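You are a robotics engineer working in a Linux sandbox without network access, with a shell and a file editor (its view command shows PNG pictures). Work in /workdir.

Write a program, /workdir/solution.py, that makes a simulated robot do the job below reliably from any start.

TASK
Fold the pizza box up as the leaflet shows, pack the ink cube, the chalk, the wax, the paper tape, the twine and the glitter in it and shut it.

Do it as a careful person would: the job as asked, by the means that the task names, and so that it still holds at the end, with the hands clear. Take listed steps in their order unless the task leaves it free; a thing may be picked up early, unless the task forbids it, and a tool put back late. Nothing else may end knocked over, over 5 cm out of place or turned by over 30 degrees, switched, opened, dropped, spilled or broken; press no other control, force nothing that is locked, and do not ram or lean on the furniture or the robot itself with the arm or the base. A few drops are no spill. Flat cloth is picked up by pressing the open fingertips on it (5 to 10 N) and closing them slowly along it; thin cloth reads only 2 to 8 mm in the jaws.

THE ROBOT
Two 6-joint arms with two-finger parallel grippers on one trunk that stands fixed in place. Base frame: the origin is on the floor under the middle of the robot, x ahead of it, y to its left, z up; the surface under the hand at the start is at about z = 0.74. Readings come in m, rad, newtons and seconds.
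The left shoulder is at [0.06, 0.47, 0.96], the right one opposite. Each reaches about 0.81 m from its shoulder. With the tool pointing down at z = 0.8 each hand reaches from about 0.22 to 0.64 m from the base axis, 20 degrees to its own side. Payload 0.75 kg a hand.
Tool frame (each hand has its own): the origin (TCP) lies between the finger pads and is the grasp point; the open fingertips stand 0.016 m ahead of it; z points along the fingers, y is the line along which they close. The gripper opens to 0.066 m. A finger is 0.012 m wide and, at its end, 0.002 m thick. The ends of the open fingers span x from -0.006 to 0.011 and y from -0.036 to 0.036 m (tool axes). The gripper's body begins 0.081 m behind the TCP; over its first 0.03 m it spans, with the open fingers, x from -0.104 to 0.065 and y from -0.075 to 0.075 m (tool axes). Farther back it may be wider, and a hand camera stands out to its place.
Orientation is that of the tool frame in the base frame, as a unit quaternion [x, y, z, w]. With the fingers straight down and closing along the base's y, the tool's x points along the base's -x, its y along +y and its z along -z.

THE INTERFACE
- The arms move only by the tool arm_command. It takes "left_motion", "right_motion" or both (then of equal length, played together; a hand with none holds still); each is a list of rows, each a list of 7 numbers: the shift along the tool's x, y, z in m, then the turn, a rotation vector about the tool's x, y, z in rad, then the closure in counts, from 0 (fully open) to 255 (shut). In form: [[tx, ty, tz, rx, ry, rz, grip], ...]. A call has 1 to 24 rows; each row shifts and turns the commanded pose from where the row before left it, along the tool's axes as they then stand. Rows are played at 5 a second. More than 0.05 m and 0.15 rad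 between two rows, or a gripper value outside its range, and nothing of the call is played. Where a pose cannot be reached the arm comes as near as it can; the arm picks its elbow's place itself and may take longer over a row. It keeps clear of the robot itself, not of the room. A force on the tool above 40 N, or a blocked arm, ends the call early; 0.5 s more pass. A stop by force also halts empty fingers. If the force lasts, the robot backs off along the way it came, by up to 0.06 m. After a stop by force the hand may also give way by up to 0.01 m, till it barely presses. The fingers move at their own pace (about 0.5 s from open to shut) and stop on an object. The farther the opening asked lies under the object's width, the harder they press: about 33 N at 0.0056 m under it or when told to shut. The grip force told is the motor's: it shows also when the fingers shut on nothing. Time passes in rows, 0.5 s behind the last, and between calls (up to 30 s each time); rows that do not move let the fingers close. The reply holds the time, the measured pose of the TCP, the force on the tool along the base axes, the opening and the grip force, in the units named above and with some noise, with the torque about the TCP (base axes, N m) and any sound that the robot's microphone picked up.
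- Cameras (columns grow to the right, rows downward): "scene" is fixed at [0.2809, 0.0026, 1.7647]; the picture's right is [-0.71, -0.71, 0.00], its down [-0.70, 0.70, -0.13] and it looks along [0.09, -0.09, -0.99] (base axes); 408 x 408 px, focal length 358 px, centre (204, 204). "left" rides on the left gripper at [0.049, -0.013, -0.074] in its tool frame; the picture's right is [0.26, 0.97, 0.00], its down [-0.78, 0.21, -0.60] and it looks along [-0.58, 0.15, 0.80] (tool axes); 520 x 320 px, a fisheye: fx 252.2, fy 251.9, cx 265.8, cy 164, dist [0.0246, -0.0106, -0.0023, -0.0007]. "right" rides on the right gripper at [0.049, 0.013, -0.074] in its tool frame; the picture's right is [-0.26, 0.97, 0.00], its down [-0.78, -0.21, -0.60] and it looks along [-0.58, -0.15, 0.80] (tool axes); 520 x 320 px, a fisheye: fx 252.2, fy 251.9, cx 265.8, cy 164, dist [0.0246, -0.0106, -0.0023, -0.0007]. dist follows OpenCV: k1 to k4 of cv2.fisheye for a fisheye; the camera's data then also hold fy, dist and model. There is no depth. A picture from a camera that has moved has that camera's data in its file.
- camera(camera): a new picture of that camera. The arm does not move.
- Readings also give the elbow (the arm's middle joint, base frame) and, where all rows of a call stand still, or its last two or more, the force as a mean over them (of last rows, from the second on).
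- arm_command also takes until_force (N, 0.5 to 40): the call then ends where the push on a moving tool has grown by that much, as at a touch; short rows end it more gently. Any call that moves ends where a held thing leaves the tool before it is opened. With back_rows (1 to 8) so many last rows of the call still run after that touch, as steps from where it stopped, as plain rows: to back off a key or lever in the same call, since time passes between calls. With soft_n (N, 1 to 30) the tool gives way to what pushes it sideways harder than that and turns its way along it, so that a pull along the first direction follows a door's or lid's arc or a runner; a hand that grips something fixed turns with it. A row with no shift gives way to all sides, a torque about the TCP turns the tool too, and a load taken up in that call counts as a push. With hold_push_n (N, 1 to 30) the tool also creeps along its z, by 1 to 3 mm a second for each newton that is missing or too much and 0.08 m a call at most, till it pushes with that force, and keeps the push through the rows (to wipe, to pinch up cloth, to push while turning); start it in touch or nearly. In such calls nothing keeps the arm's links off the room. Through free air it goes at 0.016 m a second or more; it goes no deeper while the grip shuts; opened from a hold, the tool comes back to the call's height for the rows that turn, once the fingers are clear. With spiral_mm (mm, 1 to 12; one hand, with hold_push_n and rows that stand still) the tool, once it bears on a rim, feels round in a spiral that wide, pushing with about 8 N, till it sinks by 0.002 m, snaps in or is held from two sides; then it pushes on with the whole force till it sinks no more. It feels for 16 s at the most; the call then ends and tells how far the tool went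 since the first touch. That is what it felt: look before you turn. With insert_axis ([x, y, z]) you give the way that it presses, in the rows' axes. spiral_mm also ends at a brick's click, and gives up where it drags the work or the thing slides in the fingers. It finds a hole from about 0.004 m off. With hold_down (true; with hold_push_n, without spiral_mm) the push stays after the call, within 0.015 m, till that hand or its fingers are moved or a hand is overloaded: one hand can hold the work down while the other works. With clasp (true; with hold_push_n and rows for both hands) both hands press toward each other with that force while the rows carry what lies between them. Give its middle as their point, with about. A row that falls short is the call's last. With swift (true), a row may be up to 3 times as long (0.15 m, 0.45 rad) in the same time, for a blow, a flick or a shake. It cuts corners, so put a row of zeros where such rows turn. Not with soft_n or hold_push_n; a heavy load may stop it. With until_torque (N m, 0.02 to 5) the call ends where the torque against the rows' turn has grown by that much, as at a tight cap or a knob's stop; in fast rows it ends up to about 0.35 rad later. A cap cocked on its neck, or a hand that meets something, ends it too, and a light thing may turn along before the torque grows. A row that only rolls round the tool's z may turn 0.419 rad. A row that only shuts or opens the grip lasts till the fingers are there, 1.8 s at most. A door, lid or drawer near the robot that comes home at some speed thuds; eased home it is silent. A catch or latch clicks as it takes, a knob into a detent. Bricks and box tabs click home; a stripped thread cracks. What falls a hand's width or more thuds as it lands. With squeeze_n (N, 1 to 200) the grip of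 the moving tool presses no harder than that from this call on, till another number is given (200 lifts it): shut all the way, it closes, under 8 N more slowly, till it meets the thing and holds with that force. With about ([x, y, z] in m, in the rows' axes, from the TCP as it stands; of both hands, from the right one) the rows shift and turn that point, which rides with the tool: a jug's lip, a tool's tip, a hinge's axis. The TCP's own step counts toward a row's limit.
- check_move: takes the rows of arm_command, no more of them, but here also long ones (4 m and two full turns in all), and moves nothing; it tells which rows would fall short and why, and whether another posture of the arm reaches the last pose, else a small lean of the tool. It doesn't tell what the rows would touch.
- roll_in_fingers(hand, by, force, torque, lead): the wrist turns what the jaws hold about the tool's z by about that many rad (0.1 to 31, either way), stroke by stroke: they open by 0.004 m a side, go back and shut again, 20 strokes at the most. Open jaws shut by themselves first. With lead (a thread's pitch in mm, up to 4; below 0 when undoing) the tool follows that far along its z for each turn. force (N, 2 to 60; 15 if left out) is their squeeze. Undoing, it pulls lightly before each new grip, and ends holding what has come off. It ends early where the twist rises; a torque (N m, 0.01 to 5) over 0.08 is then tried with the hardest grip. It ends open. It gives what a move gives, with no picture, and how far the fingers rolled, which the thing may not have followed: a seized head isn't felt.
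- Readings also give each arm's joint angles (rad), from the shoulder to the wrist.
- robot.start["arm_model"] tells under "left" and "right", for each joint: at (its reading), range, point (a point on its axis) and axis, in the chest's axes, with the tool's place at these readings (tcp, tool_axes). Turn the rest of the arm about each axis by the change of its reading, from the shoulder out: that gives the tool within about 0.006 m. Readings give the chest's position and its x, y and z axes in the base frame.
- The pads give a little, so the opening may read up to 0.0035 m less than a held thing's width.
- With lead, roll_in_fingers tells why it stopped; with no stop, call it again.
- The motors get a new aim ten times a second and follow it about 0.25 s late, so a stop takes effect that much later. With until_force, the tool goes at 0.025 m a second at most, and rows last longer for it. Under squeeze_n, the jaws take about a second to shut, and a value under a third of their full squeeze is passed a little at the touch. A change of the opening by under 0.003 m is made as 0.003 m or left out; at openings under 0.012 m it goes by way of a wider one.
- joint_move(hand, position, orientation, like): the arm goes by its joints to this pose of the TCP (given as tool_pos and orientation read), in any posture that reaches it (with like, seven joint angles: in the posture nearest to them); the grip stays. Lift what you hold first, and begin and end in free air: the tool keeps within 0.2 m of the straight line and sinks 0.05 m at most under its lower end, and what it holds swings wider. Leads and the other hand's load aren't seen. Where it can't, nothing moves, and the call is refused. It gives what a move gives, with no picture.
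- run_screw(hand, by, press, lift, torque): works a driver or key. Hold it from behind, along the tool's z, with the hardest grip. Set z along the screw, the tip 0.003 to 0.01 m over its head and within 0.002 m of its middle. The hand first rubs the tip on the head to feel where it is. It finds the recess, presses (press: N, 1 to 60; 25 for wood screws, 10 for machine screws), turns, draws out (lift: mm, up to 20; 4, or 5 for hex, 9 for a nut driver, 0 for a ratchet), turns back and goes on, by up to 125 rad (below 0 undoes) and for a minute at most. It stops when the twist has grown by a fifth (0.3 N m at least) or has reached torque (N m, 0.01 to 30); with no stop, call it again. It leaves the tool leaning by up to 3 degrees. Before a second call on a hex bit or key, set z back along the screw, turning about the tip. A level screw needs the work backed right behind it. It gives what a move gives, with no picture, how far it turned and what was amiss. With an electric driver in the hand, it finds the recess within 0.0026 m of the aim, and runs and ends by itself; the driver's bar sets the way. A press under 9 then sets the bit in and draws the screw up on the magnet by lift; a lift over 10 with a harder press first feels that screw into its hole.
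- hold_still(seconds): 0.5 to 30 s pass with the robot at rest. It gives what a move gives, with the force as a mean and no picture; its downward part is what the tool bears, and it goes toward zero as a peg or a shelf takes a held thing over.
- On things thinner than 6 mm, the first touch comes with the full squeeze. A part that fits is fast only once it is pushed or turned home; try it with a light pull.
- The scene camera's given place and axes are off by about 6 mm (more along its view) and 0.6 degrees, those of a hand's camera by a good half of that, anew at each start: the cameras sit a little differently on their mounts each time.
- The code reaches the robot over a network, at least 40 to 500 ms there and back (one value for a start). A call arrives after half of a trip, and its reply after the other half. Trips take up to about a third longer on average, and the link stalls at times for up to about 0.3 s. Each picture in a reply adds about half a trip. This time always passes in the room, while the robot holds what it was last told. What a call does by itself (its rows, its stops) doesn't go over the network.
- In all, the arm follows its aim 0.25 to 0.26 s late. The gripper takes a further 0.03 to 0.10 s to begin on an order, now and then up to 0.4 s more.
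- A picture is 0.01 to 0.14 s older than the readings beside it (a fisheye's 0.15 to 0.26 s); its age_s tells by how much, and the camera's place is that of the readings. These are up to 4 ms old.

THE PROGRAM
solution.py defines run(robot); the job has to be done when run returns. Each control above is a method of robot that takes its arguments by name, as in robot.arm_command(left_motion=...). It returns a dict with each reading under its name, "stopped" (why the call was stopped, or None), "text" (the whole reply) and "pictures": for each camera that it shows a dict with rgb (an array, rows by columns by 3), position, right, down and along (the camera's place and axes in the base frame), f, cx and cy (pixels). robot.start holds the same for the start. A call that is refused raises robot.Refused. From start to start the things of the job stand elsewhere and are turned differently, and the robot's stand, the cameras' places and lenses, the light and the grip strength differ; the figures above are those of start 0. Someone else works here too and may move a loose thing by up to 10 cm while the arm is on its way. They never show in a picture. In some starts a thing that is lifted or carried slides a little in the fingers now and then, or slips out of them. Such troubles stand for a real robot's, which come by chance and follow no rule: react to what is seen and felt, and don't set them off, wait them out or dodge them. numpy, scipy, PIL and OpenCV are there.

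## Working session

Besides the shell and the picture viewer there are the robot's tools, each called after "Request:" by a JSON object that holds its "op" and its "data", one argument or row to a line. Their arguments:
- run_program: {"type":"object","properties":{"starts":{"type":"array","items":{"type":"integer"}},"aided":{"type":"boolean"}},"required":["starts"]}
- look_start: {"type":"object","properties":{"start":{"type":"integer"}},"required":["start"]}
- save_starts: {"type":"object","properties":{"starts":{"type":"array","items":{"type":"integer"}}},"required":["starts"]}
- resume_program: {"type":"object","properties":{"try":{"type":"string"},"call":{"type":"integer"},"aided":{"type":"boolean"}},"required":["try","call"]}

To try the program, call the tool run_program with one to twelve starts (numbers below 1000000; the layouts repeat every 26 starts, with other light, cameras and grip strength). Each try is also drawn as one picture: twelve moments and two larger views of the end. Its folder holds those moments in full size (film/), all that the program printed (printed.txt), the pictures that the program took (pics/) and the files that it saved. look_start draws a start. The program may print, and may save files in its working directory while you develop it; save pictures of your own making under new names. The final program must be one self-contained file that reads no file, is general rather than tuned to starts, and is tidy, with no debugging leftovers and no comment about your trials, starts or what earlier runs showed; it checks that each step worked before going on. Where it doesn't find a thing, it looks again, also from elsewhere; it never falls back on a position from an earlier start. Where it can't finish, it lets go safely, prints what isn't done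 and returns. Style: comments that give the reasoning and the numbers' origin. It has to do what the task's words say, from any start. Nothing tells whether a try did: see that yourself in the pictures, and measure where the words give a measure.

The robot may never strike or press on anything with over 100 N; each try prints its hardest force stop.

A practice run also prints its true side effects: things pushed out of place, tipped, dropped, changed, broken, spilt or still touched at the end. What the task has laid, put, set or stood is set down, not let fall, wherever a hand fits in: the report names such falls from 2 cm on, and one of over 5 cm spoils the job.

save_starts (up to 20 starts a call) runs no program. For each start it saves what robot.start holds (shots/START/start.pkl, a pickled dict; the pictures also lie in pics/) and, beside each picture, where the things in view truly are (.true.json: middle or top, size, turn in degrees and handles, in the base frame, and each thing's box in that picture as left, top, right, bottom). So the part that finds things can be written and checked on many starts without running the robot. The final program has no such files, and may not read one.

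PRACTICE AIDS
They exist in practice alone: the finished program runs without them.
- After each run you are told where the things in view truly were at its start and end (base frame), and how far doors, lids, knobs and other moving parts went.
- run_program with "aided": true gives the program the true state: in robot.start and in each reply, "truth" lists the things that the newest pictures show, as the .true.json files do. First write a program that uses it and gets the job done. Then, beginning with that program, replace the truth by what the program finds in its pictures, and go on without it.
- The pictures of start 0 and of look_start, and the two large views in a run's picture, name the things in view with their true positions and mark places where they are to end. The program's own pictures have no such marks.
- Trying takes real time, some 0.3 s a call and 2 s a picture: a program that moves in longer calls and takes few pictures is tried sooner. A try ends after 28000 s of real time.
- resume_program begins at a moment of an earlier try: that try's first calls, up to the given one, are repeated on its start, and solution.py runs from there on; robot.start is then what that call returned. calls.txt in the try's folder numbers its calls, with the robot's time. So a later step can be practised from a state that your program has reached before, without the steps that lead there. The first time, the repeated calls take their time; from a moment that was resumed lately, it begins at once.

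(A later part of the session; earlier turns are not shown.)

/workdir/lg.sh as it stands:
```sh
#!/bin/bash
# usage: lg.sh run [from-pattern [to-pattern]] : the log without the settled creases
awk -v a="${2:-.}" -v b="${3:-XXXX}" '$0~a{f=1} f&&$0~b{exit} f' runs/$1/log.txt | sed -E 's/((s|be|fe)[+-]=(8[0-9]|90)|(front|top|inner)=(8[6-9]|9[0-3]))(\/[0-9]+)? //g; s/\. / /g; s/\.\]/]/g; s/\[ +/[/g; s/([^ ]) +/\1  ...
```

```bash
cd /workdir; ls; wc -l src/*; ./lg.sh 094_start41 | head -80
```

```text
__pycache__
an1.py
an2.py
an3.py
an4.py
an5.py
an6.py
an7.py
boxm.py
cam0.py
dry.py
e1.py
e2.py
ed.py
ex
f_a.txt
f_b.txt
fake.py
fake1.txt
fits.pkl
kin.py
last.sh
lay.py
lg.sh
lib0.py
lifts.py
mk.sh
mont.py
old
par.sh
pics
pics.py
runs
seg.sh
shots
solution.py
src
src_073
src_077
src_085
src_086
src_090
src_092
src_old
start0
t1.py
t10.py
t11.py
t12.py
t13.py
t14.py
t15.py
t16.py
t17.py
t18.py
t2.py
t20.py
t21.py
t22.py
t22.sh
t23.py
t24.py
t25.py
t26.py
t27.py
t28.py
t29.py
t3.py
t30.py
t31.py
t32.py
t33.py
t34.py
t35.py
t36.py
t4.py
t5.py
t6.py
t7.py
t8.py
t9.py
t_ik.py
t_lay.py
t_plan.py
top.py
v
vt.py
    87 src/10_geom.py
   176 src/20_arm.py
   138 src/25_hull.py
   190 src/30_box.py
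   148 src/40_vision.py
   168 src/42_top.py
   174 src/45_estimate.py
   109 src/50_hands.py
   391 src/60_strokes.py
   440 src/70_job.py
   312 src/80_fold.py
   202 src/85_pack.py
    85 src/90_run.py
   207 src/dbg.py
  2827 total
== [186] t=0 cpu=1 raise the front wall
 [187] let_go l [-27 47 59] lag [-2 -2 1] F [5 -15 -6] o 0 | [1.2 5.1 1.1]
[187] slide [364 -97 5] by [15 0 -40] bow 0.015
 [190] travel r [-0 -88 76] lag [0 2 0] F [10 8 -3] o 66 | [1.2 5.1 1.1]
[192] look r True 0.88 err [0.7 5.8 1.1] 0.2s
 [193] slide r [-1 -88 23] lag [-1 1 -2] F [-0 -1 2] o 30 | [0.7 5.8 1.1]
 [194] slide r [-2 -88 23] lag [-2 1 -2] F [0 -0 5] o 2 | [1.7 5.8 0.1]
 [195] slide r [-44 -71 26] lag [-1 -0 0] F [-6 -7 1] o 2 | [-14.3 7.8 40.1]
 [196] slide r [-1 -90 26] lag [-1 -1 1] F [-3 -4 2] o 30 | [1.2 7.1 0.1]
 [197] slide r [-1 -89 75] lag [-1 1 -0] F [-1 -0 -7] o 66 | [1.2 7.1 0.1]
[198] look r True 0.88 err [-0.5 5.3 0.1] 0.3s
[198] plan front left 1.03 st=15 sw=15 flip=1 up= end=88 [378 -99 -35] [array([46., 15., 4])] 7.5s
 [200] travel r [58 -8 58] lag [-2 1 1] F [3 2 4] o 0 | [-0.5 5.3 0.1]
[201] look r True 0.93 err [-0.2 5 0.1] 0.2s
 [202] hold r [44 17 4] lag [-2 2 0] F [-3 -4 12] o 0 | [-1.2 5 0.1]
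 [203] hold r [44 17 4] lag [0 0 -0] F [3 2 23] o 0 | [-1.2 5 0.1]
 [204] travel l [-129 6 45] lag [-4 -4 -0] F [1 -1 4] o 66 | [-1.2 5 0.1]
[206] look l True 0.73 err [-0.8 5 0.1] 0.3s
 [207] catch_edge l [-123 8 6] lag [-4 -2 1] F [-10 18 13] o 66 r [45 17 4] lag [0 -0 -0] F [2 0 24] o 0 | [-0.8 5 0.1]
 [208] catch_edge l [-119 11 7] lag [1 1 -1] F [-11 7 -6] o 66 r [45 17 4] lag [0 -0 -0] F [4 -8 26] o 0 | [-0.8 5 1.1]
 [209] lift_edge l [-118 11 8] lag [0 1 -2] F [-4 -7 -9] o 66 r [45 17 4] lag [0 -0 -0] F [7 -6 23] o 0 | [-0.8 5 1.1]
 [210] lift_edge l [-119 11 11] lag [-0 1 -0] F [-5 -2 -9] o 66 r [45 17 4] lag [0 -0 -0] F [8 -5 22] o 0 | front=3 [-0.8 5 1.1]
 [211] lift_edge l [-118 11 14] lag [0 1 -1] F [-8 2 -9] o 66 r [45 17 4] lag [0 -0 -0] F [7 -6 26] o 0 | front=4 top=2 [-0.8 5 1.1]
 [212] lift_edge l [-118 11 17] lag [-0 1 -1] F [-8 3 -8] o 66 r [45 17 4] lag [1 -0 -0] F [5 -8 25] o 0 | front=4 top=3 inner=3 [-0.8 5 1.1]
 [213] lift_edge l [-117 11 20] lag [0 1 0] F [-11 7 -6] o 66 r [45 17 4] lag [1 0 -0] F [8 -6 23] o 0 | front=4 top=6 inner=5 [-0.8 5 1.1]
 [214] lift_edge l [-116 11 25] lag [1 1 2] F [-11 9 -6] o 66 r [45 17 4] lag [1 0 -0] F [11 -4 24] o 0 | front=5 top=9 inner=8 [-0.8 5 1.1]
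 [215] lift_edge l [-114 11 29] lag [1 1 1] F [-10 8 -5] o 66 r [45 17 4] lag [1 0 -0] F [3 -8 25] o 0 | front=6 top=11 inner=10 [-0.8 5 0.1]
 [216] lift_edge l [-113 11 33] lag [0 1 1] F [-10 7 -4] o 66 r [45 17 4] lag [1 0 -0] F [8 -6 24] o 0 | front=8 top=12 inner=11 [-0.8 5 0.1]
 [217] lift_edge l [-111 11 38] lag [1 1 2] F [-9 6 -5] o 66 r [45 17 4] lag [1 0 -0] F [8 -4 24] o 0 | front=10 top=13 inner=12 [-0.8 5 0.1]
 [218] lift_edge l [-109 11 43] lag [1 1 3] F [-8 6 -5] o 66 r [45 17 4] lag [1 0 -0] F [4 -4 22] o 0 | front=13 top=15 inner=13 [-0.8 5 0.1]
 [219] lift_edge l [-108 11 45] lag [-0 1 0] F [-7 5 -4] o 66 r [45 17 4] lag [1 0 -0] F [2 -5 23] o 0 | front=15 top=15 inner=13 [-0.8 5 0.1]
 [220] lift_edge l [-104 11 50] lag [2 1 4] F [-7 4 -5] o 66 r [45 17 4] lag [1 0 -0] F [4 -5 23] o 0 | front=19 top=15 inner=13 [-0.8 5 0.1]
 [221] lift_edge l [-124 9 19] lag [-2 -1 -0] F [7 -14 -7] o 66 r [45 17 4] lag [0 0 -0] F [-0 0 26] o 0 | front=5 [-0.8 5 0.1]
 [222] lift_edge l [-128 10 43] lag [-5 0 -2] F [3 -4 -8] o 66 | front=5 [-0.8 5 0.1]
[222] lifted 32 front=5 be-=84
[223] look l True 0.64 err [0.2 8.9 0.2] front=5/-2 top=1/11 0.2s
 [225] push_over l [-93 12 51] lag [6 2 6] F [-8 10 5] o 53 r [46 13 4] lag [0 -0 -0] F [1 -5 24] o 0 | front=36 top=14 inner=11 [0.2 8.9 1.2]
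 [226] raise_front l [-111 8 44] lag [4 -2 4] F [4 -9 -1] o 5 r [46 13 4] lag [-0 0 -0] F [0 -3 25] o 0 | front=37 top=13 inner=10 [0.2 7.9 1.2]
 [227] raise_front l [-119 8 30] lag [-1 -1 1] F [-3 4 8] o 5 r [46 13 4] lag [-0 0 -0] F [0 -1 24] o 0 | front=17 top=16 inner=27 [0.2 7.9 1.2]
 [229] ease_back l [-120 8 21] lag [-0 -1 0] F [8 -14 -6] o 66 r [45 13 4] lag [-0 0 -0] F [-6 -4 26] o 0 | front=18 top=5 inner=12 [0.2 7.9 1.2]
 [231] push_over l [-38 13 58] lag [-1 3 -0] F [-13 21 8] o 36 r [46 13 4] lag [-0 0 -0] F [-3 -4 24] o 0 | front=96 top=17 inner=20 s+=76 fe+=126 [0.2 7.9 1.2]
 [233] ease_back l [-92 8 53] lag [-1 -2 1] F [9 -16 -4] o 49 r [45 13 4] lag [-0 0 -0] F [-4 -2 22] o 0 | front=53 top=5 inner=12 s+=72 [0.2 7.9 1.2]
 [234] raise_front l [-91 7 104] lag [-0 -2 1] F [1 -0 -8] o 66 | front=53 top=5 inner=12 s+=72 [0.2 7.9 1.2]
[235] look l ['front', 'top', 'inner'] True 0.55 err [4.4 9.9 1.1] front=53/40 top=5/31 inner=12/3 s+=72/82 0.7s
```

```bash
cd /workdir; cat src/60_strokes.py
```

```text
# ---------------------------------------------------------------- strokes

TIP_HALF = 5.2 * MM                  # half the width of a fingertip's edge
HOLD = 28.0                          # N; with less the push on an edge slides the box


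def astride(crease, lean, sideways, flip):
    """Tool axes with one finger beyond the other as seen from the crease. The tips lean toward the crease by `lean`
    and along it by `sideways` degrees; `flip` (1 or -1) picks the side on which the camera rides."""
    y = flip * crease.out
    upright = np.array([np.cross(y, -crease.up), y, -crease.up]).T
    return about(crease.axis, -lean) @ about(crease.out, sideways) @ upright


def one_finger(crease, R, width, tip, outer=1, push=None):
    """The aim that puts the lowest part of the outer (1) or inner (-1) fingertip's pad at a point."""
    finger = R[:, 1] * np.sign(R[:, 1] @ crease.out) * outer * width / 2
    corner = -R[:, 0] * TIP_HALF * np.clip(R[:, 0] @ crease.up / 0.1, -1, 1)
    return Aim(tip - finger - corner, R, width, push)


def holds(box, arm, spots, force=HOLD):
    """Ways (price, aims) to press a level panel down with the shut fingertips, at one of the spots (price, panel, x, y)."""
    options = []
    spots = [(price, box.on(panel, [x * MM, y * MM, 0]) + UP * CARD / 2) for price, panel, x, y in spots]
    away = bearing(spots[0][1] - arm.chain.shoulder)
    for lean, swerve, roll in product((15, 28, 42), (-35, 0, 35), (0, 90, -90, 180)):
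        R = attitude(away + swerve, lean, away + swerve + roll)
        lowest = (finger_points(0.0) @ R.T)[:, 2].min()
        for price, spot in spots:
            aim = Aim(spot - UP * lowest, R, 0.0, -force * UP)
            options.append((price + abs(lean - 22) / 400 + abs(swerve) / 1000 + abs(roll) / 2000, [backed(aim, 0.06), aim]))
    return options


def on_flank(point, heading, lean, roll, inward, force):
    """Aims that press the flank of the shut fingers on the top of a wall. Fingertips would dig into the card."""
    R = attitude(heading, lean, heading + roll)
    flank = finger_points(0.0, 0.015, 2)[1::2] @ R.T
    aim = Aim(point - flank[np.argmin(flank @ (UP + 0.3 * inward))], R, 0.0, force * (0.15 * inward - UP))
    return [raised(aim, 0.02), aim]


def stages(aim, nodes, count):
    """For each leg between rows of arguments to `aim`, so many aims along it."""
    return [[aim(*node) for node in np.linspace(a, b, count + 1)[1:]] for a, b in zip(nodes, nodes[1:])]


class Stroke:
    """A way for one hand to bend the crease `name` to the angle `end`, touching only the panels `touches`.
    outline(box) gives a few aims that span the room it needs, the first of them in free air."""

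    def __init__(self, arm, name, end, station=0, sideways=0, flip=1, price=0.0):
        """`station` is the hand's place along the crease (mm); for `sideways` and `flip` see astride."""
        self.arm, self.name, self.end, self.touches = arm, name, end, carried_by(name)
        self.station, self.sideways, self.flip, self.price = station, sideways, flip, price

    @classmethod
    def options(cls, arms, name, end, stations):
        return [cls(arm, name, end, station, sideways, flip, abs(sideways) / 150 + abs(station - stations[0]) / 300)
                for arm, station, sideways, flip in product(arms, stations, (0, -15, 15, -30, 30), (1, -1))]

    @property
    def manner(self):
        return type(self), self.name, self.arm.name, self.sideways, self.flip

    def card(self, box):
        """Points of the card that stand off the table at some time of the stroke."""
        bends = np.linspace(box.angles[self.name], self.end, 5)
        return np.vstack([box.standing()] + [box.bent({self.name: a}).standing(carried_by(self.name)) for a in bends])

    def helps(self, box, other):
        """For each job of the other hand: its options, the card that is in its way, the working hand's aims meanwhile."""
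        spots = [spot for spot in self.hold_spots() if depth_in(spot[1], spot[2:]) >= 12]
        return [(holds(box, other, spots), self.card(box), self.outline(box))]

    def hazards(self, box):
        """Obstacles for the other hand where this one may get to unbidden."""
        return []


class FlapStroke(Stroke):
    """Raises a flap that lies on the table and bends it over, with the pad of one open finger. No fingertip gets under
    card that lies flat: the pad first lifts the cut edge by friction till the crease keeps a little of the bend."""

    LEAN = 6            # degrees; with 25 the edge slips off the pad
    LIFT = 22           # degrees; some 8 of them stay

    @property
    def length(self):
        """From the crease to the cut edge, in mm."""
        return WALL if self.name.startswith("side") else 31

    def hand(self, crease, degrees, tip, push):
        """The idle finger stays over the card; as the flap rises it can come in and make room for the other hand."""
        width = np.interp(degrees, [40, 80], [OPEN, 0.024])
        return one_finger(crease, astride(crease, self.LEAN, self.sideways, self.flip), width, tip, push=push)

    def grip(self, degrees):
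        """The push (N) on the cut edge that friction needs. A shorter flap is the stiffer lever, and the higher it
        stands the more of the push lifts it."""
        return 18 * (WALL / self.length) ** 0.4 * np.interp(degrees, [10, 22], [1, 0.7])

    def on_edge(self, box, degrees, force=0.0, off=0.0, lift=0.0):
        """The fingertip against the cut edge, or `off` metres clear of it, pushing toward the crease and lifting."""
        crease = Crease(box, self.name)
        way = crease.way(degrees)
        tip = crease.face(self.station, self.length, degrees) + off * way
        return self.hand(crease, degrees, tip, lift * crease.way(degrees + 90) - force * way)

    def behind(self, box, degrees, force=0.0, off=0.0):
        """The finger behind the flap. Its edge slides up the pad as it rises; past upright the tip pushes its face."""
        crease = Crease(box, self.name)
        edge = crease.face(self.station, self.length, degrees)
        depth = min((0.27 * self.length + abs(self.sideways) / 15 * (degrees > 55)) * MM, edge[2] - TABLE_Z)
        inward = crease.way(max(degrees, 90) + 90)
        tip = edge - depth * crease.way(max(degrees, 90 - self.LEAN)) - off * inward
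        return self.hand(crease, degrees, tip, force * inward)

    def tip(self, crease, now):
        return now.p - one_finger(crease, now.R, now.width, np.zeros(3)).p

    def bent(self, box, now):
        """The flap's angle by where the fingertip behind it has got to."""
        crease = Crease(box, self.name)
        return crease.angle(self.tip(crease, now))

    def lifted(self, box, now):
        """While lifting: the flap's angle by the fingertip's height, and how far (m) that has run on toward the crease."""
        crease = Crease(box, self.name)
        tip = self.tip(crease, now) - crease.origin
        angle = np.arcsin(np.clip((tip @ crease.up + 0.0005) / (self.length * MM), -1, 1))
        return np.degrees(angle), self.length * MM * np.cos(angle) - tip @ crease.out

    def hold_spots(self):
        """Off the line of the push the box would turn, and far from the crease it would tip."""
        parent, point, axis, _ = PANELS[self.name]
        along, inward = np.abs(axis), np.array([axis[1], -axis[0]])
        return [(abs(aside) / 80 + (deep - 70) / 200, parent, *(point + (self.station + aside) * along + deep * inward))
                for aside in (0, -20, 20) for deep in (75, 95, 115)]

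    def hazards(self, box):
        """A flap may flip up while it is lifted; the hand then runs on by as much as its joints have yielded."""
        end = self.arm.run_on(self.on_edge(box, 20, self.grip(20), lift=8))
        return [Obstacle(arm_points(self.arm, [end]), 0.03, -0.04, weight=4)]

    def outline(self, box):
        start = self.behind(box, box.angles[self.name], off=0.004)
        return [raised(start, 0.04), start, self.on_edge(box, 5, self.grip(5))] + [self.behind(box, a) for a in np.linspace(45, self.end, 4)]


class EarStroke(Stroke):
    """Pinches an ear and turns it about its crease. A mere push would tip the limp side over instead, till the ear's
    corner digs into the floor."""

    RADIUS, HEIGHT = 35, 23              # mm of the fingertips from the ear's crease and from the side's

    def __init__(self, arm, name, end, upright, flip):
        """The side is kept at `upright` degrees meanwhile: the more it leans out, the farther the hand reaches."""
        super().__init__(arm, name, end, flip=flip, price=(86 - upright) / 40)
        self.upright, self.side, self.sign = upright, PANELS[name][0], 1 if name[-1] == "+" else -1
        self.touches = [name, self.side]

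    @classmethod
    def options(cls, arms, name, end):
        return [cls(arm, name, end, upright, flip) for arm, upright, flip in product(arms, (86, 78, 70), (1, -1))]

    def aim(self, box, degrees, width=0.0, upright=None):
        crease = Crease(box.bent({self.side: upright or self.upright}), self.name)
        y, z = self.flip * crease.way(degrees + 90), -self.sign * crease.along
        tip = crease.origin + (self.RADIUS * crease.way(degrees) - (HALF_Y + self.HEIGHT) * z) * MM
        return Aim(tip, np.array([np.cross(y, z), y, z]).T, width)

    def hold_spots(self):
        return [(abs(x) / 300 + y / 500, "floor", x, -self.sign * y) for x in (0, -25, 25) for y in (5, 35)]

    def outline(self, box):
        start = self.aim(box, box.angles[self.name], OPEN)
        return ([raised(start, 0.04), start._replace(width=0.04)] + [self.aim(box, a) for a in np.linspace(30, self.end, 5)]
                + [self.last(box)])

    def last(self, box):
        """A crease stays anywhere within some 8 degrees of its rest, so the side is left as upright as it will stay."""
        return self.aim(box, 90, upright=89)


class FrontStroke(FlapStroke):
    """Raises the front wall by the inner wall's edge. Of the three creases in a row the one that is bent furthest
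    first gives for good. That has to be the wall top's, so the finger keeps low and pushes the edge inward; the jaws
    then take the inner wall and press the front wall back on the table."""

    LIFT, length = 28, 83
    # The front wall's angle, the bend above it, how far the tip is below the edge (mm), and the push (N).
    BREAK = np.array([(2, 2, 4, 9), (8, 14, 4, 10), (12, 28, 4, 11), (12, 55, 7, 7.5)])
    NIPPED = 72                                      # degrees between the table and the inner wall in the jaws
    # Then the finger takes a deeper hold and follows the wall's own arc. With a bend over 90 only the top would give.
    RAISE = np.array([(2, 35, 20, 4), (16, 58, 20, 5), (45, 60, 20, 5), (85, 60, 20, 5)])

    def against(self, box, wall, bend, depth, force=0.0, off=0.0):
        crease = Crease(box, "front")
        edge = Crease(box.bent({"front": wall}), "top").face(self.station, 44, bend)
        depth = min((depth + abs(self.sideways) / 15) * MM, edge[2] - TABLE_Z)
        inward = crease.way(max(wall + bend, 90) + 90)
        tip = edge - depth * crease.way(max(wall + bend, 90 - self.LEAN)) - off * inward
        width = np.interp(wall + bend, [40, 100], [OPEN, 0.036])
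        return one_finger(crease, astride(crease, self.LEAN, self.sideways, self.flip), width, tip, push=force * inward)

    def nip(self, box, wall, width, down=0.0):
        """The jaws on the outer half of the inner wall."""
        crease = Crease(box, "front")
        tip = Crease(box.bent({"front": wall}), "top").face(self.station, 26, self.NIPPED - wall)
        R = astride(crease, 90 - self.NIPPED, self.sideways, self.flip)
        return one_finger(crease, R, width, tip, push=-4 * crease.out - down * UP)

    def outline(self, box):
        start = self.against(box, *self.BREAK[0, :3], off=0.006)
        return ([raised(start, 0.04), start, self.on_edge(box, 5, self.grip(5)), self.nip(box, 2, 0.0)]
                + [self.against(box, *node) for node in self.RAISE[1:]])


class RollStroke(Stroke):
    """Rolls the wall top and the inner wall over. One fingertip bends them while the other comes down outside the
    front wall, so that in the end the doubled wall stands between the pads. The other hand then presses its ridge."""

    # Angles of front wall, wall top and inner wall; the fingertip's distance from the inner wall's crease and the
    # outer pad's gap to the wall (mm); the push (N) across the inner wall.
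    PATH = np.array([(86, 52, 10, 30, 12, 4),        # upright first, or the inner wall would drag the ears in
                     (89, 70, 15, 32, 10, 6),
                     (89, 85, 35, 33, 7, 7),         # the inner wall breaks over the ears and sweeps them back
                     (89, 88, 62, 33, 4, 4)])        # here the tabs come to stand on the floor
    # To pass on to their slots they have to lift the wall top. A plain pinch locks; so the hand rocks about the wall's
    # upper corner meanwhile, and the inner pad drags the inner wall up. Lean, depth of the tips (mm), opening (m):
    ROCK = np.array([(-15, 24, 0.031), (2, 24, 0.010)])
    PASSED = 0.005, 0.0105                           # m between the pads; three layers of card read 0.008 to 0.009
    LATCH = 31                                       # N at the most; the tabs click at about 27
    SHUT = 90, 60, 120

    @classmethod
    def options(cls, arms):
        strokes = [cls(arm, "front", 90, station * arm.side, sideways * arm.side, flip, abs(sideways - 15) / 100 + (55 - station) / 200)
                   for arm, station, sideways, flip in product(arms, (45, 55), (5, 15, 25), (1, -1))]
        for stroke in strokes:
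            stroke.touches += ["front ear+", "front ear-"]
        return strokes

    def aim(self, box, wall, top, bend, radius, gap, force=0.0, off=0.0):
        crease, inner = Crease(box, "front"), Crease(box.bent({"front": wall, "top": top}), "inner")
        outward, total = inner.way(bend - 90), wall + top + bend
        # Leaning, the outer finger reaches lower than the inner one.
        R = astride(crease, np.interp(total, [100, 150, 200, 245], [5, 25, 25, 0]), self.sideways, self.flip)
        tip = inner.face(self.station, radius, bend) + (off + np.interp(total, [150, 200], [0.002, 0])) * outward
        # The outer pad meets the wall at its upper corner or with its tip.
        corner, jaws, normal = crease.face(self.station, WALL, wall) - tip, self.flip * R[:, 1], crease.way(wall - 90)
        width = max(corner @ jaws, corner @ normal / (jaws @ normal)) + gap * MM
        width = np.clip(width * np.interp(total, [115, 145], [0, 1]), 0, OPEN)
        return one_finger(crease, R, width, tip, outer=-1, push=-force * outward)

    def pinch(self, box, lean, depth, opening):
        """The outer pad on the wall's upper corner."""
        crease = Crease(box, "front")
        R = astride(crease, lean, self.sideways, self.flip)
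        return one_finger(crease, R, opening, crease.face(self.station, WALL, 90) - depth * MM * crease.way(90 - lean))

    def outside(self, box, wall, lean, opening, force=0.0):
        """The outer finger behind the front wall, its tip 10 mm below the corner."""
        crease = Crease(box, "front")
        tip = crease.face(self.station, WALL, wall) - 0.01 * crease.way(max(wall, 90 - lean))
        return one_finger(crease, astride(crease, lean, self.sideways, self.flip), opening, tip, push=-force * crease.out)

    def legs(self, box, count):
        """The roll in legs of about so many aims; the first is only its start. An inner wall that an earlier go has
        bent is too limp to draw the wall up, so the outer finger then does that first, and stays on the wall."""
        wall, top, bend = (box.angles[name] for name in carried_by("front"))
        if top + bend < 65:
            path = np.vstack([(wall, top, bend, *self.PATH[0, 3:5], 0), self.PATH])
            return [[self.aim(box, *path[0], off=0.016)]] + stages(partial(self.aim, box), path, count)
        ups = [(wall - 12, 25, OPEN, 0), (90, 25, OPEN, 4), (90, 35, OPEN, 4), (90, 35, 0.044, 4)]
        low, high, path = self.outside(box, *ups[0]), self.outside(box, *ups[-1]), self.PATH[1:] * [1, 1, 1, 1, 0, 1]
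        return ([[backed(low, 0.03)], line(backed(low, 0.03), low, 0.06 / count)] + stages(partial(self.outside, box), ups, count)
                + [line(high, self.aim(box, *path[0]), 0.03 / count)] + stages(partial(self.aim, box), path, count))

    def hold_spots(self):
        return [(abs(y - self.station) / 300 + x / 300, "floor", x, y) for x in (10, 35) for y in range(-60, 61, 30)]

    def helps(self, box, other):
        presses = [(y / 500 + (60 - lean) / 100 + abs(across - 50) / 300,
                    on_flank(box.at(-63, y * other.side, 45.5), box.yaw - (90 - across) * other.side, lean, roll, box.axes[:, 0], self.LATCH))
                   for y, lean, across, roll in product((20, 35, 50), (50, 55, 60), (35, 50, 65), (90, -90))]
        return super().helps(box, other) + [(presses, box.standing(carried_by("back")), [self.pinch(box, *self.ROCK[1])])]

    def outline(self, box):
        ends = [leg[-1] for leg in self.legs(box, 1)[:-1]]
        return [raised(ends[0], 0.04)] + ends + [self.pinch(box, *node) for node in self.ROCK]


class BackStroke(Stroke):
    """Raises the back wall, with the lid in line with it, by pinching a wing. The wing turns between the pads."""

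    HEIGHT, OVERLAP = 22, 9                        # mm: the pivot off the lid, and the tips beyond it

    @classmethod
    def options(cls, arms, end):
        return [cls(arm, "back", end, 160, lean, flip, lean / 200) for arm, lean, flip in product(arms, (0, 15, 30), (1, -1))]

    def aim(self, box, degrees, width=0.0):
        bent, wing = box.bent({"back": degrees}), "wing" + self.arm.mark
        crease = Crease(bent, wing)
        pivot = crease.origin + (self.station * crease.along + self.HEIGHT * crease.way(bent.angles[wing])) * MM
        R = astride(Crease(box.bent({"back": 0}), wing), 0, 0, self.flip)
        R = about(Crease(box, "back").axis, np.interp(degrees, [0, 90], [self.sideways, 44])) @ R
        return Aim(pivot + R[:, 2] * self.OVERLAP * MM, R, width)

    def hold_spots(self):
        return [(abs(x - 10) / 300 + y / 300, "floor", x, -self.arm.side * y) for x in (-20, 0, 20) for y in (25, 45)]

    def outline(self, box):
        start = self.aim(box, box.angles["back"], 0.03)
        return [raised(start._replace(width=OPEN), 0.04), start] + [self.aim(box, a) for a in np.linspace(30, self.end, 4)]


class LidStroke(Stroke):
    """Pushes the lid shut from behind with the far finger, while the near one tucks the flap in. The other hand holds
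    the box down by a side wall at first, and stands behind the back wall during the tuck."""

    LENGTH, DEPTH = 129, 25                        # mm: the lid, and the far fingertip below its edge
    BENT = 108                                     # degrees; from 100 on the flap's edge clears the inner wall
    JAWS = 57                                      # mm; opening them fully then frees the flap
    RADIUS = JAWS * np.tan(np.radians(BENT - 90)) - 2        # mm of the near fingertip below the flap's crease
    LOWERED, TUCKED = 66, 80                       # the lid's angles; at 75 the flap's edge is level with the wall top
    # The tuck, as arguments of jig: the near pad closes in and bends the flap, and the lid sinks.
    TUCK = np.array([(LOWERED, 34, 0, 1.5), (LOWERED, 16, 1.5, 1.5), (LOWERED, 6, 3, 1.5), (LOWERED, 0, 6, 1),
                     (LOWERED + 2, 0, 12, 1), (74, 0, 12, 1.5), (TUCKED, 0, 12, 2.5), (TUCKED, 0, 3, 3)])
    # The rest, as arguments of on_lid. The hand rolls on the far fingertip: were that to slide, it would drag the box.
    CLOSE = np.array([(TUCKED, -8, 70, 3), (82, 0, 69, 4), (86, 6, 69, 5), (90, 10, 69, 7), (93, 10, 69, 11)])

    def aim(self, box, wall, bend, force=0.0, off=0.0):
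        """The far fingertip on the lid. The hand leans more and more, which keeps the near one above the flap."""
        crease, total = Crease(box, "back"), wall + bend
        edge = Crease(box.bent({"back": wall}), "lid").face(self.station, self.LENGTH, bend)
        inward = crease.way(max(total, 90) + 90)
        tip = edge - self.DEPTH * MM * crease.way(max(total, 84)) - off * inward
        R = astride(crease, np.interp(total, [110, 145], [6, 22]), self.sideways, self.flip)
        return one_finger(crease, R, OPEN, tip, push=force * inward)

    def jig(self, box, bend, short=0.0, along=0.0, down=1.0):
        """The far fingertip on the lid and the near pad flat on the bent flap, or `short` mm before it. Once the pad
        touches the flap's root it sets the flap's angle, however hard it pushes along the lid (N)."""
        crease, bent = Crease(box, "back"), box.bent({"back": 90, "lid": bend})
        forward = crease.way(90 + bend)
        near = Crease(bent, "flap").face(self.station, self.RADIUS, self.BENT) + short * MM * forward
        R = astride(crease, 180 - bend - self.BENT, self.sideways, self.flip)
        width = np.interp(short, [16, 34], [self.JAWS * MM, OPEN])
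        return one_finger(crease, R, width, near, outer=-1, push=down * crease.way(180 + bend) - along * forward)

    def on_lid(self, box, bend, lean, radius, force):
        """The far fingertip on the lid, so many mm from its crease."""
        crease = Crease(box, "back")
        tip = Crease(box.bent({"back": 90}), "lid").face(self.station, radius, bend)
        return one_finger(crease, astride(crease, lean, self.sideways, self.flip), OPEN, tip, push=force * crease.way(180 + bend))

    def helps(self, box, other):
        inward, behind = -other.side * box.axes[:, 1], box.axes[:, 0]
        downs = [((60 - lean) / 100 + abs(swerve) / 300,
                  on_flank(box.at(-25, other.side * 85, 40.5), bearing(inward) + swerve, lean, roll, inward, 14))
                 for lean, swerve, roll in product((50, 55, 60), (-30, -15, 0, 15, 30), (90, -90))]
        stops = []
        for lean, back in product((15, 30, 45), (0, 90, 180, 270)):
            R = attitude(bearing(inward), lean, box.yaw + back)
            fingers = finger_points(0.0, 0.04, 11) @ R.T
            nearest = (fingers[fingers[:, 2] < 0.019] @ behind).min()
            stop = Aim(box.at(70.5, self.station, 26) - nearest * behind, R, 0.0)
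            clear = stop._replace(p=stop.p + 0.012 * behind)
            stops.append((lean / 300, [raised(clear, 0.04), clear, stop]))
        upright, outline = box.bent({"back": 90}), self.outline(box)
        return [(downs, np.vstack([upright.bent({"lid": a}).standing(self.touches) for a in (0, 15, 30, 45)]), outline[:5]),
                (stops, np.zeros((0, 3)), outline[5:])]

    def outline(self, box):
        start = self.aim(box, box.angles["back"], box.angles["lid"], off=0.015)
        return ([raised(start, 0.05), start] + [self.aim(box, 90, a) for a in (0, 22, 45, self.LOWERED)]
                + [self.jig(box, *self.TUCK[0]), self.jig(box, self.TUCKED), self.on_lid(box, *self.CLOSE[-1])])


def side_grips(box, arm):
    """Ways (price, aim) to pinch the side wall that is nearer to an arm."""
    crease, angle = Crease(box, "side" + arm.mark), box.angles["side" + arm.mark]
    return [(abs(station) / 300 + abs(sideways) / 150,
             Aim(crease.origin + (station * crease.along + 24 * crease.way(angle)) * MM, astride(crease, 90 - angle, sideways, flip), 0.03))
            for station, sideways, flip in product((0, -30, 30), (0, -15, 15, -30, 30), (1, -1))]
```

```bash
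cd /workdir; cat src/80_fold.py
```

```text
# ---------------------------------------------------------------- folding

KEPT = 0.57                              # the share of its greatest bend that a crease keeps, as measured
FRONT = carried_by("front")
# The states in which the front wall and the lid come to rest. Others would look much the same from above.
RAISED = states({"front": range(0, 61, 4), "top": range(0, 31, 6), "inner": [2]})
UNROLLED = states({"front": range(46, 59, 4), "top": range(20, 61, 8), "inner": range(0, 71, 10)})
OPENED = states({"back": range(0, 70, 2)})
ROLLED = [dict.fromkeys(FRONT, 89)]
UNSHUT = states({"back": range(35, 66, 5), "lid": range(0, 67, 6), "flap": [66]})
SHUT = states({"back": (84, 89), "lid": range(80, 97, 4), "flap": [88]})


class Folder(Planner):
    """The steps of the leaflet. Each crease is bent well past its place, kept there for two seconds and eased back."""

    def __init__(self, robot):
        super().__init__(robot)
        self.more = dict.fromkeys(CREASES, 0.0)          # degrees to bend further where a crease has kept too little

    def catch_edge(self, stroke):
        """Press a fingertip against the cut edge of a flap that lies flat. Gives the flap's angle that the height of
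        the fingertip suggests while that is on the table."""
        arm, box = stroke.arm, self.box
        beside = stroke.on_edge(box, 0, off=0.004)
        down = line(arm.goal, raised(beside, 0.008), 0.02) + line(raised(beside, 0.008), beside, 0.003)
        across = [beside] * 2 + [stroke.on_edge(box, 0, off=0.002)] + [stroke.on_edge(box, 0, f) for f in (0, 3, 6, 8)]
        across += [stroke.on_edge(box, 2, f) for f in np.linspace(10, stroke.grip(0), 3)]
        # The fingertip bears on the table with 4 N till it has the edge, so that it cannot ride over the card.
        across = [aim._replace(push=aim.push - 4 * UP) for aim in across]
        self.push(arm, down + across[:5])
        level, _ = stroke.lifted(box, arm.now)
        self.push(arm, across[5:])
        return np.clip(level, -5, 5)

    def lift_edge(self, stroke):
        """Lift a flat flap by its cut edge and lay it down again. Each aim starts from where the finger truly is: one
        that ran ahead would make the soft arm ease its push on the edge. Tells how far the flap followed the finger,
        and whether it then got away: the edge can slip off the pad, and the flap can flip up."""
        arm, box, lift = stroke.arm, self.box, 0.0
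        level = self.catch_edge(stroke)
        angle, run_on = stroke.lifted(box, arm.now)
        lost = run_on > 0.02                             # more than the belief's error: the finger rode over the card
        for _ in range(24):
            if lost or angle - level >= stroke.LIFT:
                break
            arm.set_out(stroke.on_edge(box, angle - 6, off=-run_on))
            self.push(arm, [stroke.on_edge(box, angle + 3, stroke.grip(angle - level), -run_on, lift)] * 2)
            rise, further = stroke.lifted(box, arm.now)
            lost = abs(further - run_on) > 0.006 or rise > angle + 12
            if not lost:
                angle, run_on, lift = rise, further, np.clip(lift + 0.7 * (angle + 3 - rise), 0, 18)
        if lost:
            self.push(arm, [Aim(arm.now.p + UP * 0.005, arm.goal.R, OPEN)])
        else:
            back = zip(np.linspace(angle, 10, 4), np.linspace(1, 0.3, 4) * stroke.grip(angle))
            self.push(arm, [stroke.on_edge(box, a, f, -run_on) for a, f in back] + [stroke.on_edge(box, 10, off=0.004)])
        self.hands.move(arm, raised(stroke.on_edge(box, 0, off=0.004), 0.04 + 0.01 * lost), rest=1)
        self.estimate.loosen(0.006, 4)
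        return angle - level, lost

    def bend_flap(self, stroke):
        """Push a flap that stands off the table over, and ease it back."""
        arm, box, end = stroke.arm, self.box, stroke.end
        start = box.angles[stroke.name]
        angles = np.r_[np.arange(start, 45, 3), np.arange(max(45, start), end - 15, 5)]
        forces = np.interp(angles, [20, 60, 90], [14, 9, 7]) * (WALL / stroke.length) ** 0.5
        ramp = [stroke.behind(box, start, f) for f in np.linspace(0, forces[0], 4)[:-1]]
        self.push(arm, line(arm.goal, stroke.behind(box, start, off=0.005), 0.006) + ramp
                  + [stroke.behind(box, a, f) for a, f in zip(angles, forces)])
        asked, got = angles[-1], stroke.bent(box, arm.now)
        for _ in range(4):
            if got < end - 3:
                more = np.linspace(asked, asked + min(20, end - got), 4)[1:]
                self.push(arm, [stroke.behind(box, a, 7) for a in more])
                asked, got = more[-1], stroke.bent(box, arm.now)
        self.hands.wait(2)
        rest = KEPT * got - 8
        back = [stroke.behind(box, a, f) for a, f in zip(np.linspace(got, rest, 8), np.linspace(4, 0, 8))]
        clear = stroke.behind(box, rest, off=0.004)
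        self.push(arm, back + [clear] + line(clear, raised(clear, 0.038)))
        self.hands.move(arm, arm.goal._replace(width=OPEN), rest=2)
        self.estimate.loosen(0.006, 3)

    def fold_flap(self, name, arms, stations, wanted):
        """Bend a side, a wing or the lid's flap so that it comes to rest at about the wanted angle."""
        stroke = self.get_ready(FlapStroke.options(arms, name, wanted / KEPT + self.more[name], stations)).stroke
        if self.box.angles[name] < 13:                   # from above, smaller angles look much like none
            lifted, lost = self.lift_edge(stroke)
            self.estimate.expect({name: 0.6 * max(0, lifted - 11)}, 2)     # the first 11 degrees are elastic
            self.look(stroke.arm, states({name: range(0, 46, 3)}) if lost else ())
            if lifted < 17 and self.box.angles[name] < 13:
                raise Failed("its edge slipped off the finger")
        self.bend_flap(stroke)
        self.estimate.expect(dict.fromkeys(carried_by(name)[1:], -6), 6)   # a side's ears rub on the card under them
        self.measure(states({name: range(0, 130, 4)}), stroke.arm)
        short = wanted - self.box.angles[name]
        self.more[name] += np.clip(short, 0, 5) / KEPT if short < 20 else 0     # with more the finger had slipped

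    def fold_ear(self, name, arm):
        hands = self.hands
        stroke = self.get_ready(EarStroke.options([arm], name, 86 / KEPT + self.more[name])).stroke
        box = self.box
        start = box.angles[name]
        hands.follow({arm: line(arm.goal, stroke.aim(box, start, 0.04), 0.015) + [stroke.aim(box, start)]}, rest=4, squeeze_n=10)
        if arm.opening < 0.0005:
            raise Failed("the fingers missed it")
        hands.follow({arm: [stroke.aim(box, a) for a in np.linspace(start, stroke.end, 24)]})
        hands.wait(2)
        back, last = [stroke.aim(box, a) for a in np.linspace(stroke.end, 95, 9)], stroke.last(box)
        hands.follow({arm: back + line(back[-1], last, 0.003) + [last._replace(width=0.03)]}, rest=2)
        hands.move(arm, raised(arm.goal, 0.04), raised(arm.goal._replace(width=OPEN), 0.05), rest=1, squeeze_n=200)
        self.estimate.expect({stroke.side: 83}, 4)
        self.estimate.loosen(0.003, 2)
        self.measure(states({name: range(-10, 130, 5)}), arm)
        self.more[name] = 8 * (40 < self.box.angles[name] < 80)

    def raise_front(self):
        stroke = self.get_ready(FrontStroke.options(self.arms, "front", 88, (0, -15, 15))).stroke
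        hands, arm, angles = self.hands, stroke.arm, self.box.angles
        if angles["front"] + angles["top"] < 20:
            lifted, lost = self.lift_edge(stroke)
            if lifted < 17 and not lost:                 # the edge gets away when the wall top's crease gives
                raise Failed("its edge does not come up")
            self.estimate.expect({"front": 1, "top": 15}, 4)
            self.look(arm)
        box = self.box
        against = partial(stroke.against, box)

        def push_over(path):
            ramp = [against(*path[0, :3], path[0, 3] * share) for share in (0, 0.3, 0.6)]
            self.push(arm, line(arm.goal, against(*path[0, :3], off=0.006), 0.006) + ramp + sum(stages(against, path, 7), []))

        def ease_back(node, rest):
            hands.wait(2)
            back = [against(*node) for node in np.linspace(node, (*rest, 0), 10)]
            self.push(arm, line(arm.goal, back[0], 0.004) + back[1:] + [against(*rest, off=0.006)])

        if angles["front"] < 15:
            push_over(stroke.BREAK)
            self.push(arm, line(arm.goal, stroke.nip(box, 20, 0.004), 0.004) + [stroke.nip(box, 20, 0.0)] * 3)
            if arm.opening < 0.0005:
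                raise Failed("the fingers missed it")
            self.push(arm, [stroke.nip(box, wall, 0.0, (20 - wall) / 5) for wall in np.linspace(20, 2, 6)])
            ease_back((2, stroke.NIPPED, 18, 3), (2, 28, 7))
        push_over(stroke.RAISE)
        ease_back(stroke.RAISE[-1], (42, 32, 20))
        hands.move(arm, raised(arm.goal._replace(width=OPEN), 0.05), rest=1)
        self.estimate.loosen(0.006, 3)
        self.measure(RAISED, arm)

    def roll_front(self):
        """Roll the wall's top and the inner wall over, and press the tabs home."""
        hands, plan = self.hands, self.get_ready(RollStroke.options(self.arms))
        stroke, arm, box = plan.stroke, plan.stroke.arm, self.box
        (start, *legs), hands.heard = stroke.legs(box, 8), ""
        hands.move(arm, *start, step=0.015)
        for aims in legs:
            hands.rub(self.braced(arm, aims))
        self.rock(stroke, box)
        self.estimate.expect(dict(zip(FRONT, stroke.SHUT)), 1)
        self.let_go()
        self.latch(hands.other(arm), plan.box.carry(plan.helps[1], box))
        hands.move(arm, raised(arm.goal, 0.04), raised(arm.goal._replace(width=OPEN), 0.06), rest=1)
        if self.clicked():                                   # the doubled wall traps the front ears, and they the sides
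            self.estimate.expect(dict.fromkeys(["side+", "side-", "front ear+", "front ear-"], 89), 2)
        self.estimate.loosen(0.005, 3)
        self.measure(ROLLED + UNROLLED, arm)

    def rock(self, stroke, box):
        """Pinch the inner wall against the front wall, till the tabs have passed over the floor to their slots."""
        hands, arm, (first, last) = self.hands, stroke.arm, stroke.ROCK
        for _ in range(4):
            wide = stroke.pinch(box, *first)._replace(width=first[2] + 0.005)
            hands.rub({arm: line(arm.goal, wide, 0.004)}, squeeze_n=200)
            if arm.now.p[2] - wide.p[2] > 0.012:
                raise Failed("the inner wall has caught on the ears")
            hands.rub({arm: [stroke.pinch(box, *first)._replace(width=0.0)]}, rest=2)
            for lean, depth, _ in np.linspace(first, last, 6)[1:]:
                hands.rub({arm: [stroke.pinch(box, lean, depth, arm.opening)._replace(width=0.0)]}, rest=1)
            hands.wait(1)
            if arm.opening < stroke.PASSED[0]:
                raise Failed("the fingers missed the wall")
            if arm.opening < stroke.PASSED[1]:
                hands.rub({arm: [stroke.pinch(box, *last)._replace(width=0.0)]}, rest=2, squeeze_n=9)
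                return
        raise Failed("its tabs do not get to their slots")

    def clicked(self):
        return "click" in self.hands.heard

    def latch(self, arm, aims):
        """Press the ridge of the wall that the other hand pinches, which drives the tabs into their slots."""
        hands, pincher, way = self.hands, self.hands.other(arm), unit(aims[1].push)
        self.travel(arm, aims[0])
        self.press(arm, aims[1]._replace(push=14 * way))
        force = 14
        with suppress(Failed):
            # The reading includes the joints' friction, and the robot stops at 40 N of it.
            while not self.clicked() and arm.force[2] < 35 and force < RollStroke.LATCH + 6:
                force += np.clip((36 - arm.force[2]) / 3, 1.5, 5)
                hands.rub({arm: [staying(force * way)]}, rest=2)
        # Without the friction of the pinch the same push seats the tabs fully.
        hands.rub({pincher: [pincher.goal._replace(width=0.02)]}, rest=2, squeeze_n=200)
        with suppress(Failed):
            hands.follow({arm: [staying(np.clip(force, 24, RollStroke.LATCH) * way)] * 2}, rest=4)
        hands.follow({arm: [arm.goal] + through([arm.goal, raised(arm.goal, 0.012), raised(backed(arm.goal, 0.04), 0.025)], 0.01)})

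    def raise_back(self):
        hands, stroke = self.hands, self.get_ready(BackStroke.options(self.arms, 95)).stroke
        arm, box = stroke.arm, self.box
        start = box.angles["back"]
        hands.follow({arm: line(arm.goal, stroke.aim(box, start, 0.03), 0.015) + [stroke.aim(box, start)]}, rest=4, squeeze_n=10)
        if arm.opening < 0.0005:
            raise Failed("the fingers missed the wing")
        hands.follow({arm: [stroke.aim(box, a) for a in np.linspace(start, stroke.end, 32)]})
        hands.wait(2)
        hands.follow({arm: [stroke.aim(box, a) for a in np.linspace(stroke.end, 50, 12)] + [stroke.aim(box, 50, 0.03)]}, rest=2)
        hands.move(arm, backed(arm.goal, 0.04), backed(arm.goal._replace(width=OPEN), 0.06), rest=1, squeeze_n=200)
        self.estimate.expect({"lid": 0}, 3)
        self.estimate.unsettle(["wing" + arm.mark, "back ear+", "back ear-"], 3)
        self.estimate.loosen(0.005, 3)
        self.measure(OPENED, arm)

    def lid_strokes(self):
        return LidStroke.options(self.arms, "back", 90, (0, -20, 20))

    def lower_lid(self, stroke, hold):
        """Stand the back wall up and bend the lid down till its flap is about to pass over the front wall."""
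        hands, arm, other, box = self.hands, stroke.arm, self.hands.other(stroke.arm), self.box
        self.park(arm)
        self.travel(other, hold[0])
        self.look(other)
        self.press(other, box.carry(hold, self.box)[1])
        self.arrive(arm, stroke.outline(self.box)[0])
        box = self.box
        start = box.angles["back"], box.angles["lid"]
        hands.move(arm, stroke.aim(box, *start, off=0.015), step=0.015)
        hands.move(arm, stroke.aim(box, *start), step=0.005)
        nodes = np.r_[np.linspace(start, (90, start[1]), 9)[1:], np.linspace((90, start[1]), (90, 45), 17)[1:]]
        hands.follow({arm: [stroke.aim(box, *node, 2) for node in nodes]})
        lifted = raised(other.goal, 0.004)
        hands.follow({other: [other.goal, lifted] + line(lifted, backed(other.goal, 0.08))})
        hands.follow({arm: [stroke.aim(box, 90, a, 2) for a in np.linspace(45, stroke.LOWERED, 9)[1:]]}, rest=1)
        self.estimate.expect({"back": 89, "lid": stroke.LOWERED}, 3)
        self.estimate.loosen(0.006, 2)
        self.look(arm)

    def tuck_lid(self):
        hands, plan = self.hands, self.arrange(self.lid_strokes())
        stroke, arm, other = plan.stroke, plan.stroke.arm, hands.other(plan.stroke.arm)
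        self.tried[stroke.manner] += 1
        self.lower_lid(stroke, plan.box.carry(plan.helps[0], self.box))
        box, ahead = self.box, self.box.axes[:, 0]
        hands.move(arm, stroke.jig(box, *stroke.TUCK[0]), step=0.004)
        above, clear, stop = plan.box.carry(plan.helps[1], box)
        self.travel(other, above)
        hands.follow({other: line(above, clear, 0.015) + line(clear, stop, 0.003)})
        for aims in stages(partial(stroke.jig, box), stroke.TUCK, 4):
            hands.rub({arm: aims, other: [stop._replace(push=-max(0, aim.push @ ahead) * ahead) for aim in aims]})
        # A flap that has missed the way in stands on the front wall and keeps the lid from following.
        if arm.now.p[2] - arm.goal.p[2] < 0.005:
            hands.rub({arm: [stroke.on_lid(box, *stroke.CLOSE[0])]}, rest=2)
            for aims in stages(partial(stroke.on_lid, box), stroke.CLOSE, 4):
                hands.rub({arm: aims})
            hands.wait(2)
        hands.move(other, clear, raised(clear, 0.08))
        self.park(other)
        self.leave_lid(arm)

    def press_lid(self):
        """Press a lid home whose flap is in."""
        box, best = self.box, (NO_ROOM, None)
        for arm in self.arms:
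            spots = [(abs(y) / 300, "lid", 205, y) for y in (0, -30, 30)]
            total, aims = roomiest(arm, holds(box.bent({"back": 89, "lid": 92}), arm, spots, 10), self.clutter(), best[0])
            best = (total, arm, aims) if aims else best
        if best[1] is None:
            raise NoRoom("no hand reaches the lid")
        _, arm, (_, down) = best
        self.park(self.hands.other(arm))
        self.arrive(arm, raised(down._replace(width=OPEN), 0.07))
        down, = box.carry([down], self.box)
        self.hands.move(arm, raised(down, 0.03), rest=2)
        self.hands.move(arm, raised(down, 0.008), step=0.004)
        self.press(arm, down)
        self.hands.wait(2)
        self.leave_lid(arm)

    def leave_lid(self, arm):
        """A lid that has not stayed follows the finger up, so the hand rises till it is over the open lid's edge."""
        here = arm.goal
        self.hands.follow({arm: line(here, raised(here, 0.02), 0.004) + line(raised(here, 0.02), raised(here._replace(width=OPEN), 0.14))}, rest=2)
        self.estimate.loosen(0.005, 3)
        self.measure(SHUT + UNSHUT, arm)

    def flap_in(self):
        """Nothing else would keep the lid so far down."""
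        return self.box.angles["back"] + self.box.angles["lid"] > 164

    def shut_lid(self):
        self.let_go()
        if not self.flap_in():
            self.tuck_lid()
        if self.flap_in() and not self.is_shut():
            self.press_lid()

    def is_shut(self):
        """Level is 180 degrees; pressed home, the lid sinks some 3 more."""
        return self.box.angles["back"] + self.box.angles["lid"] > 177
```

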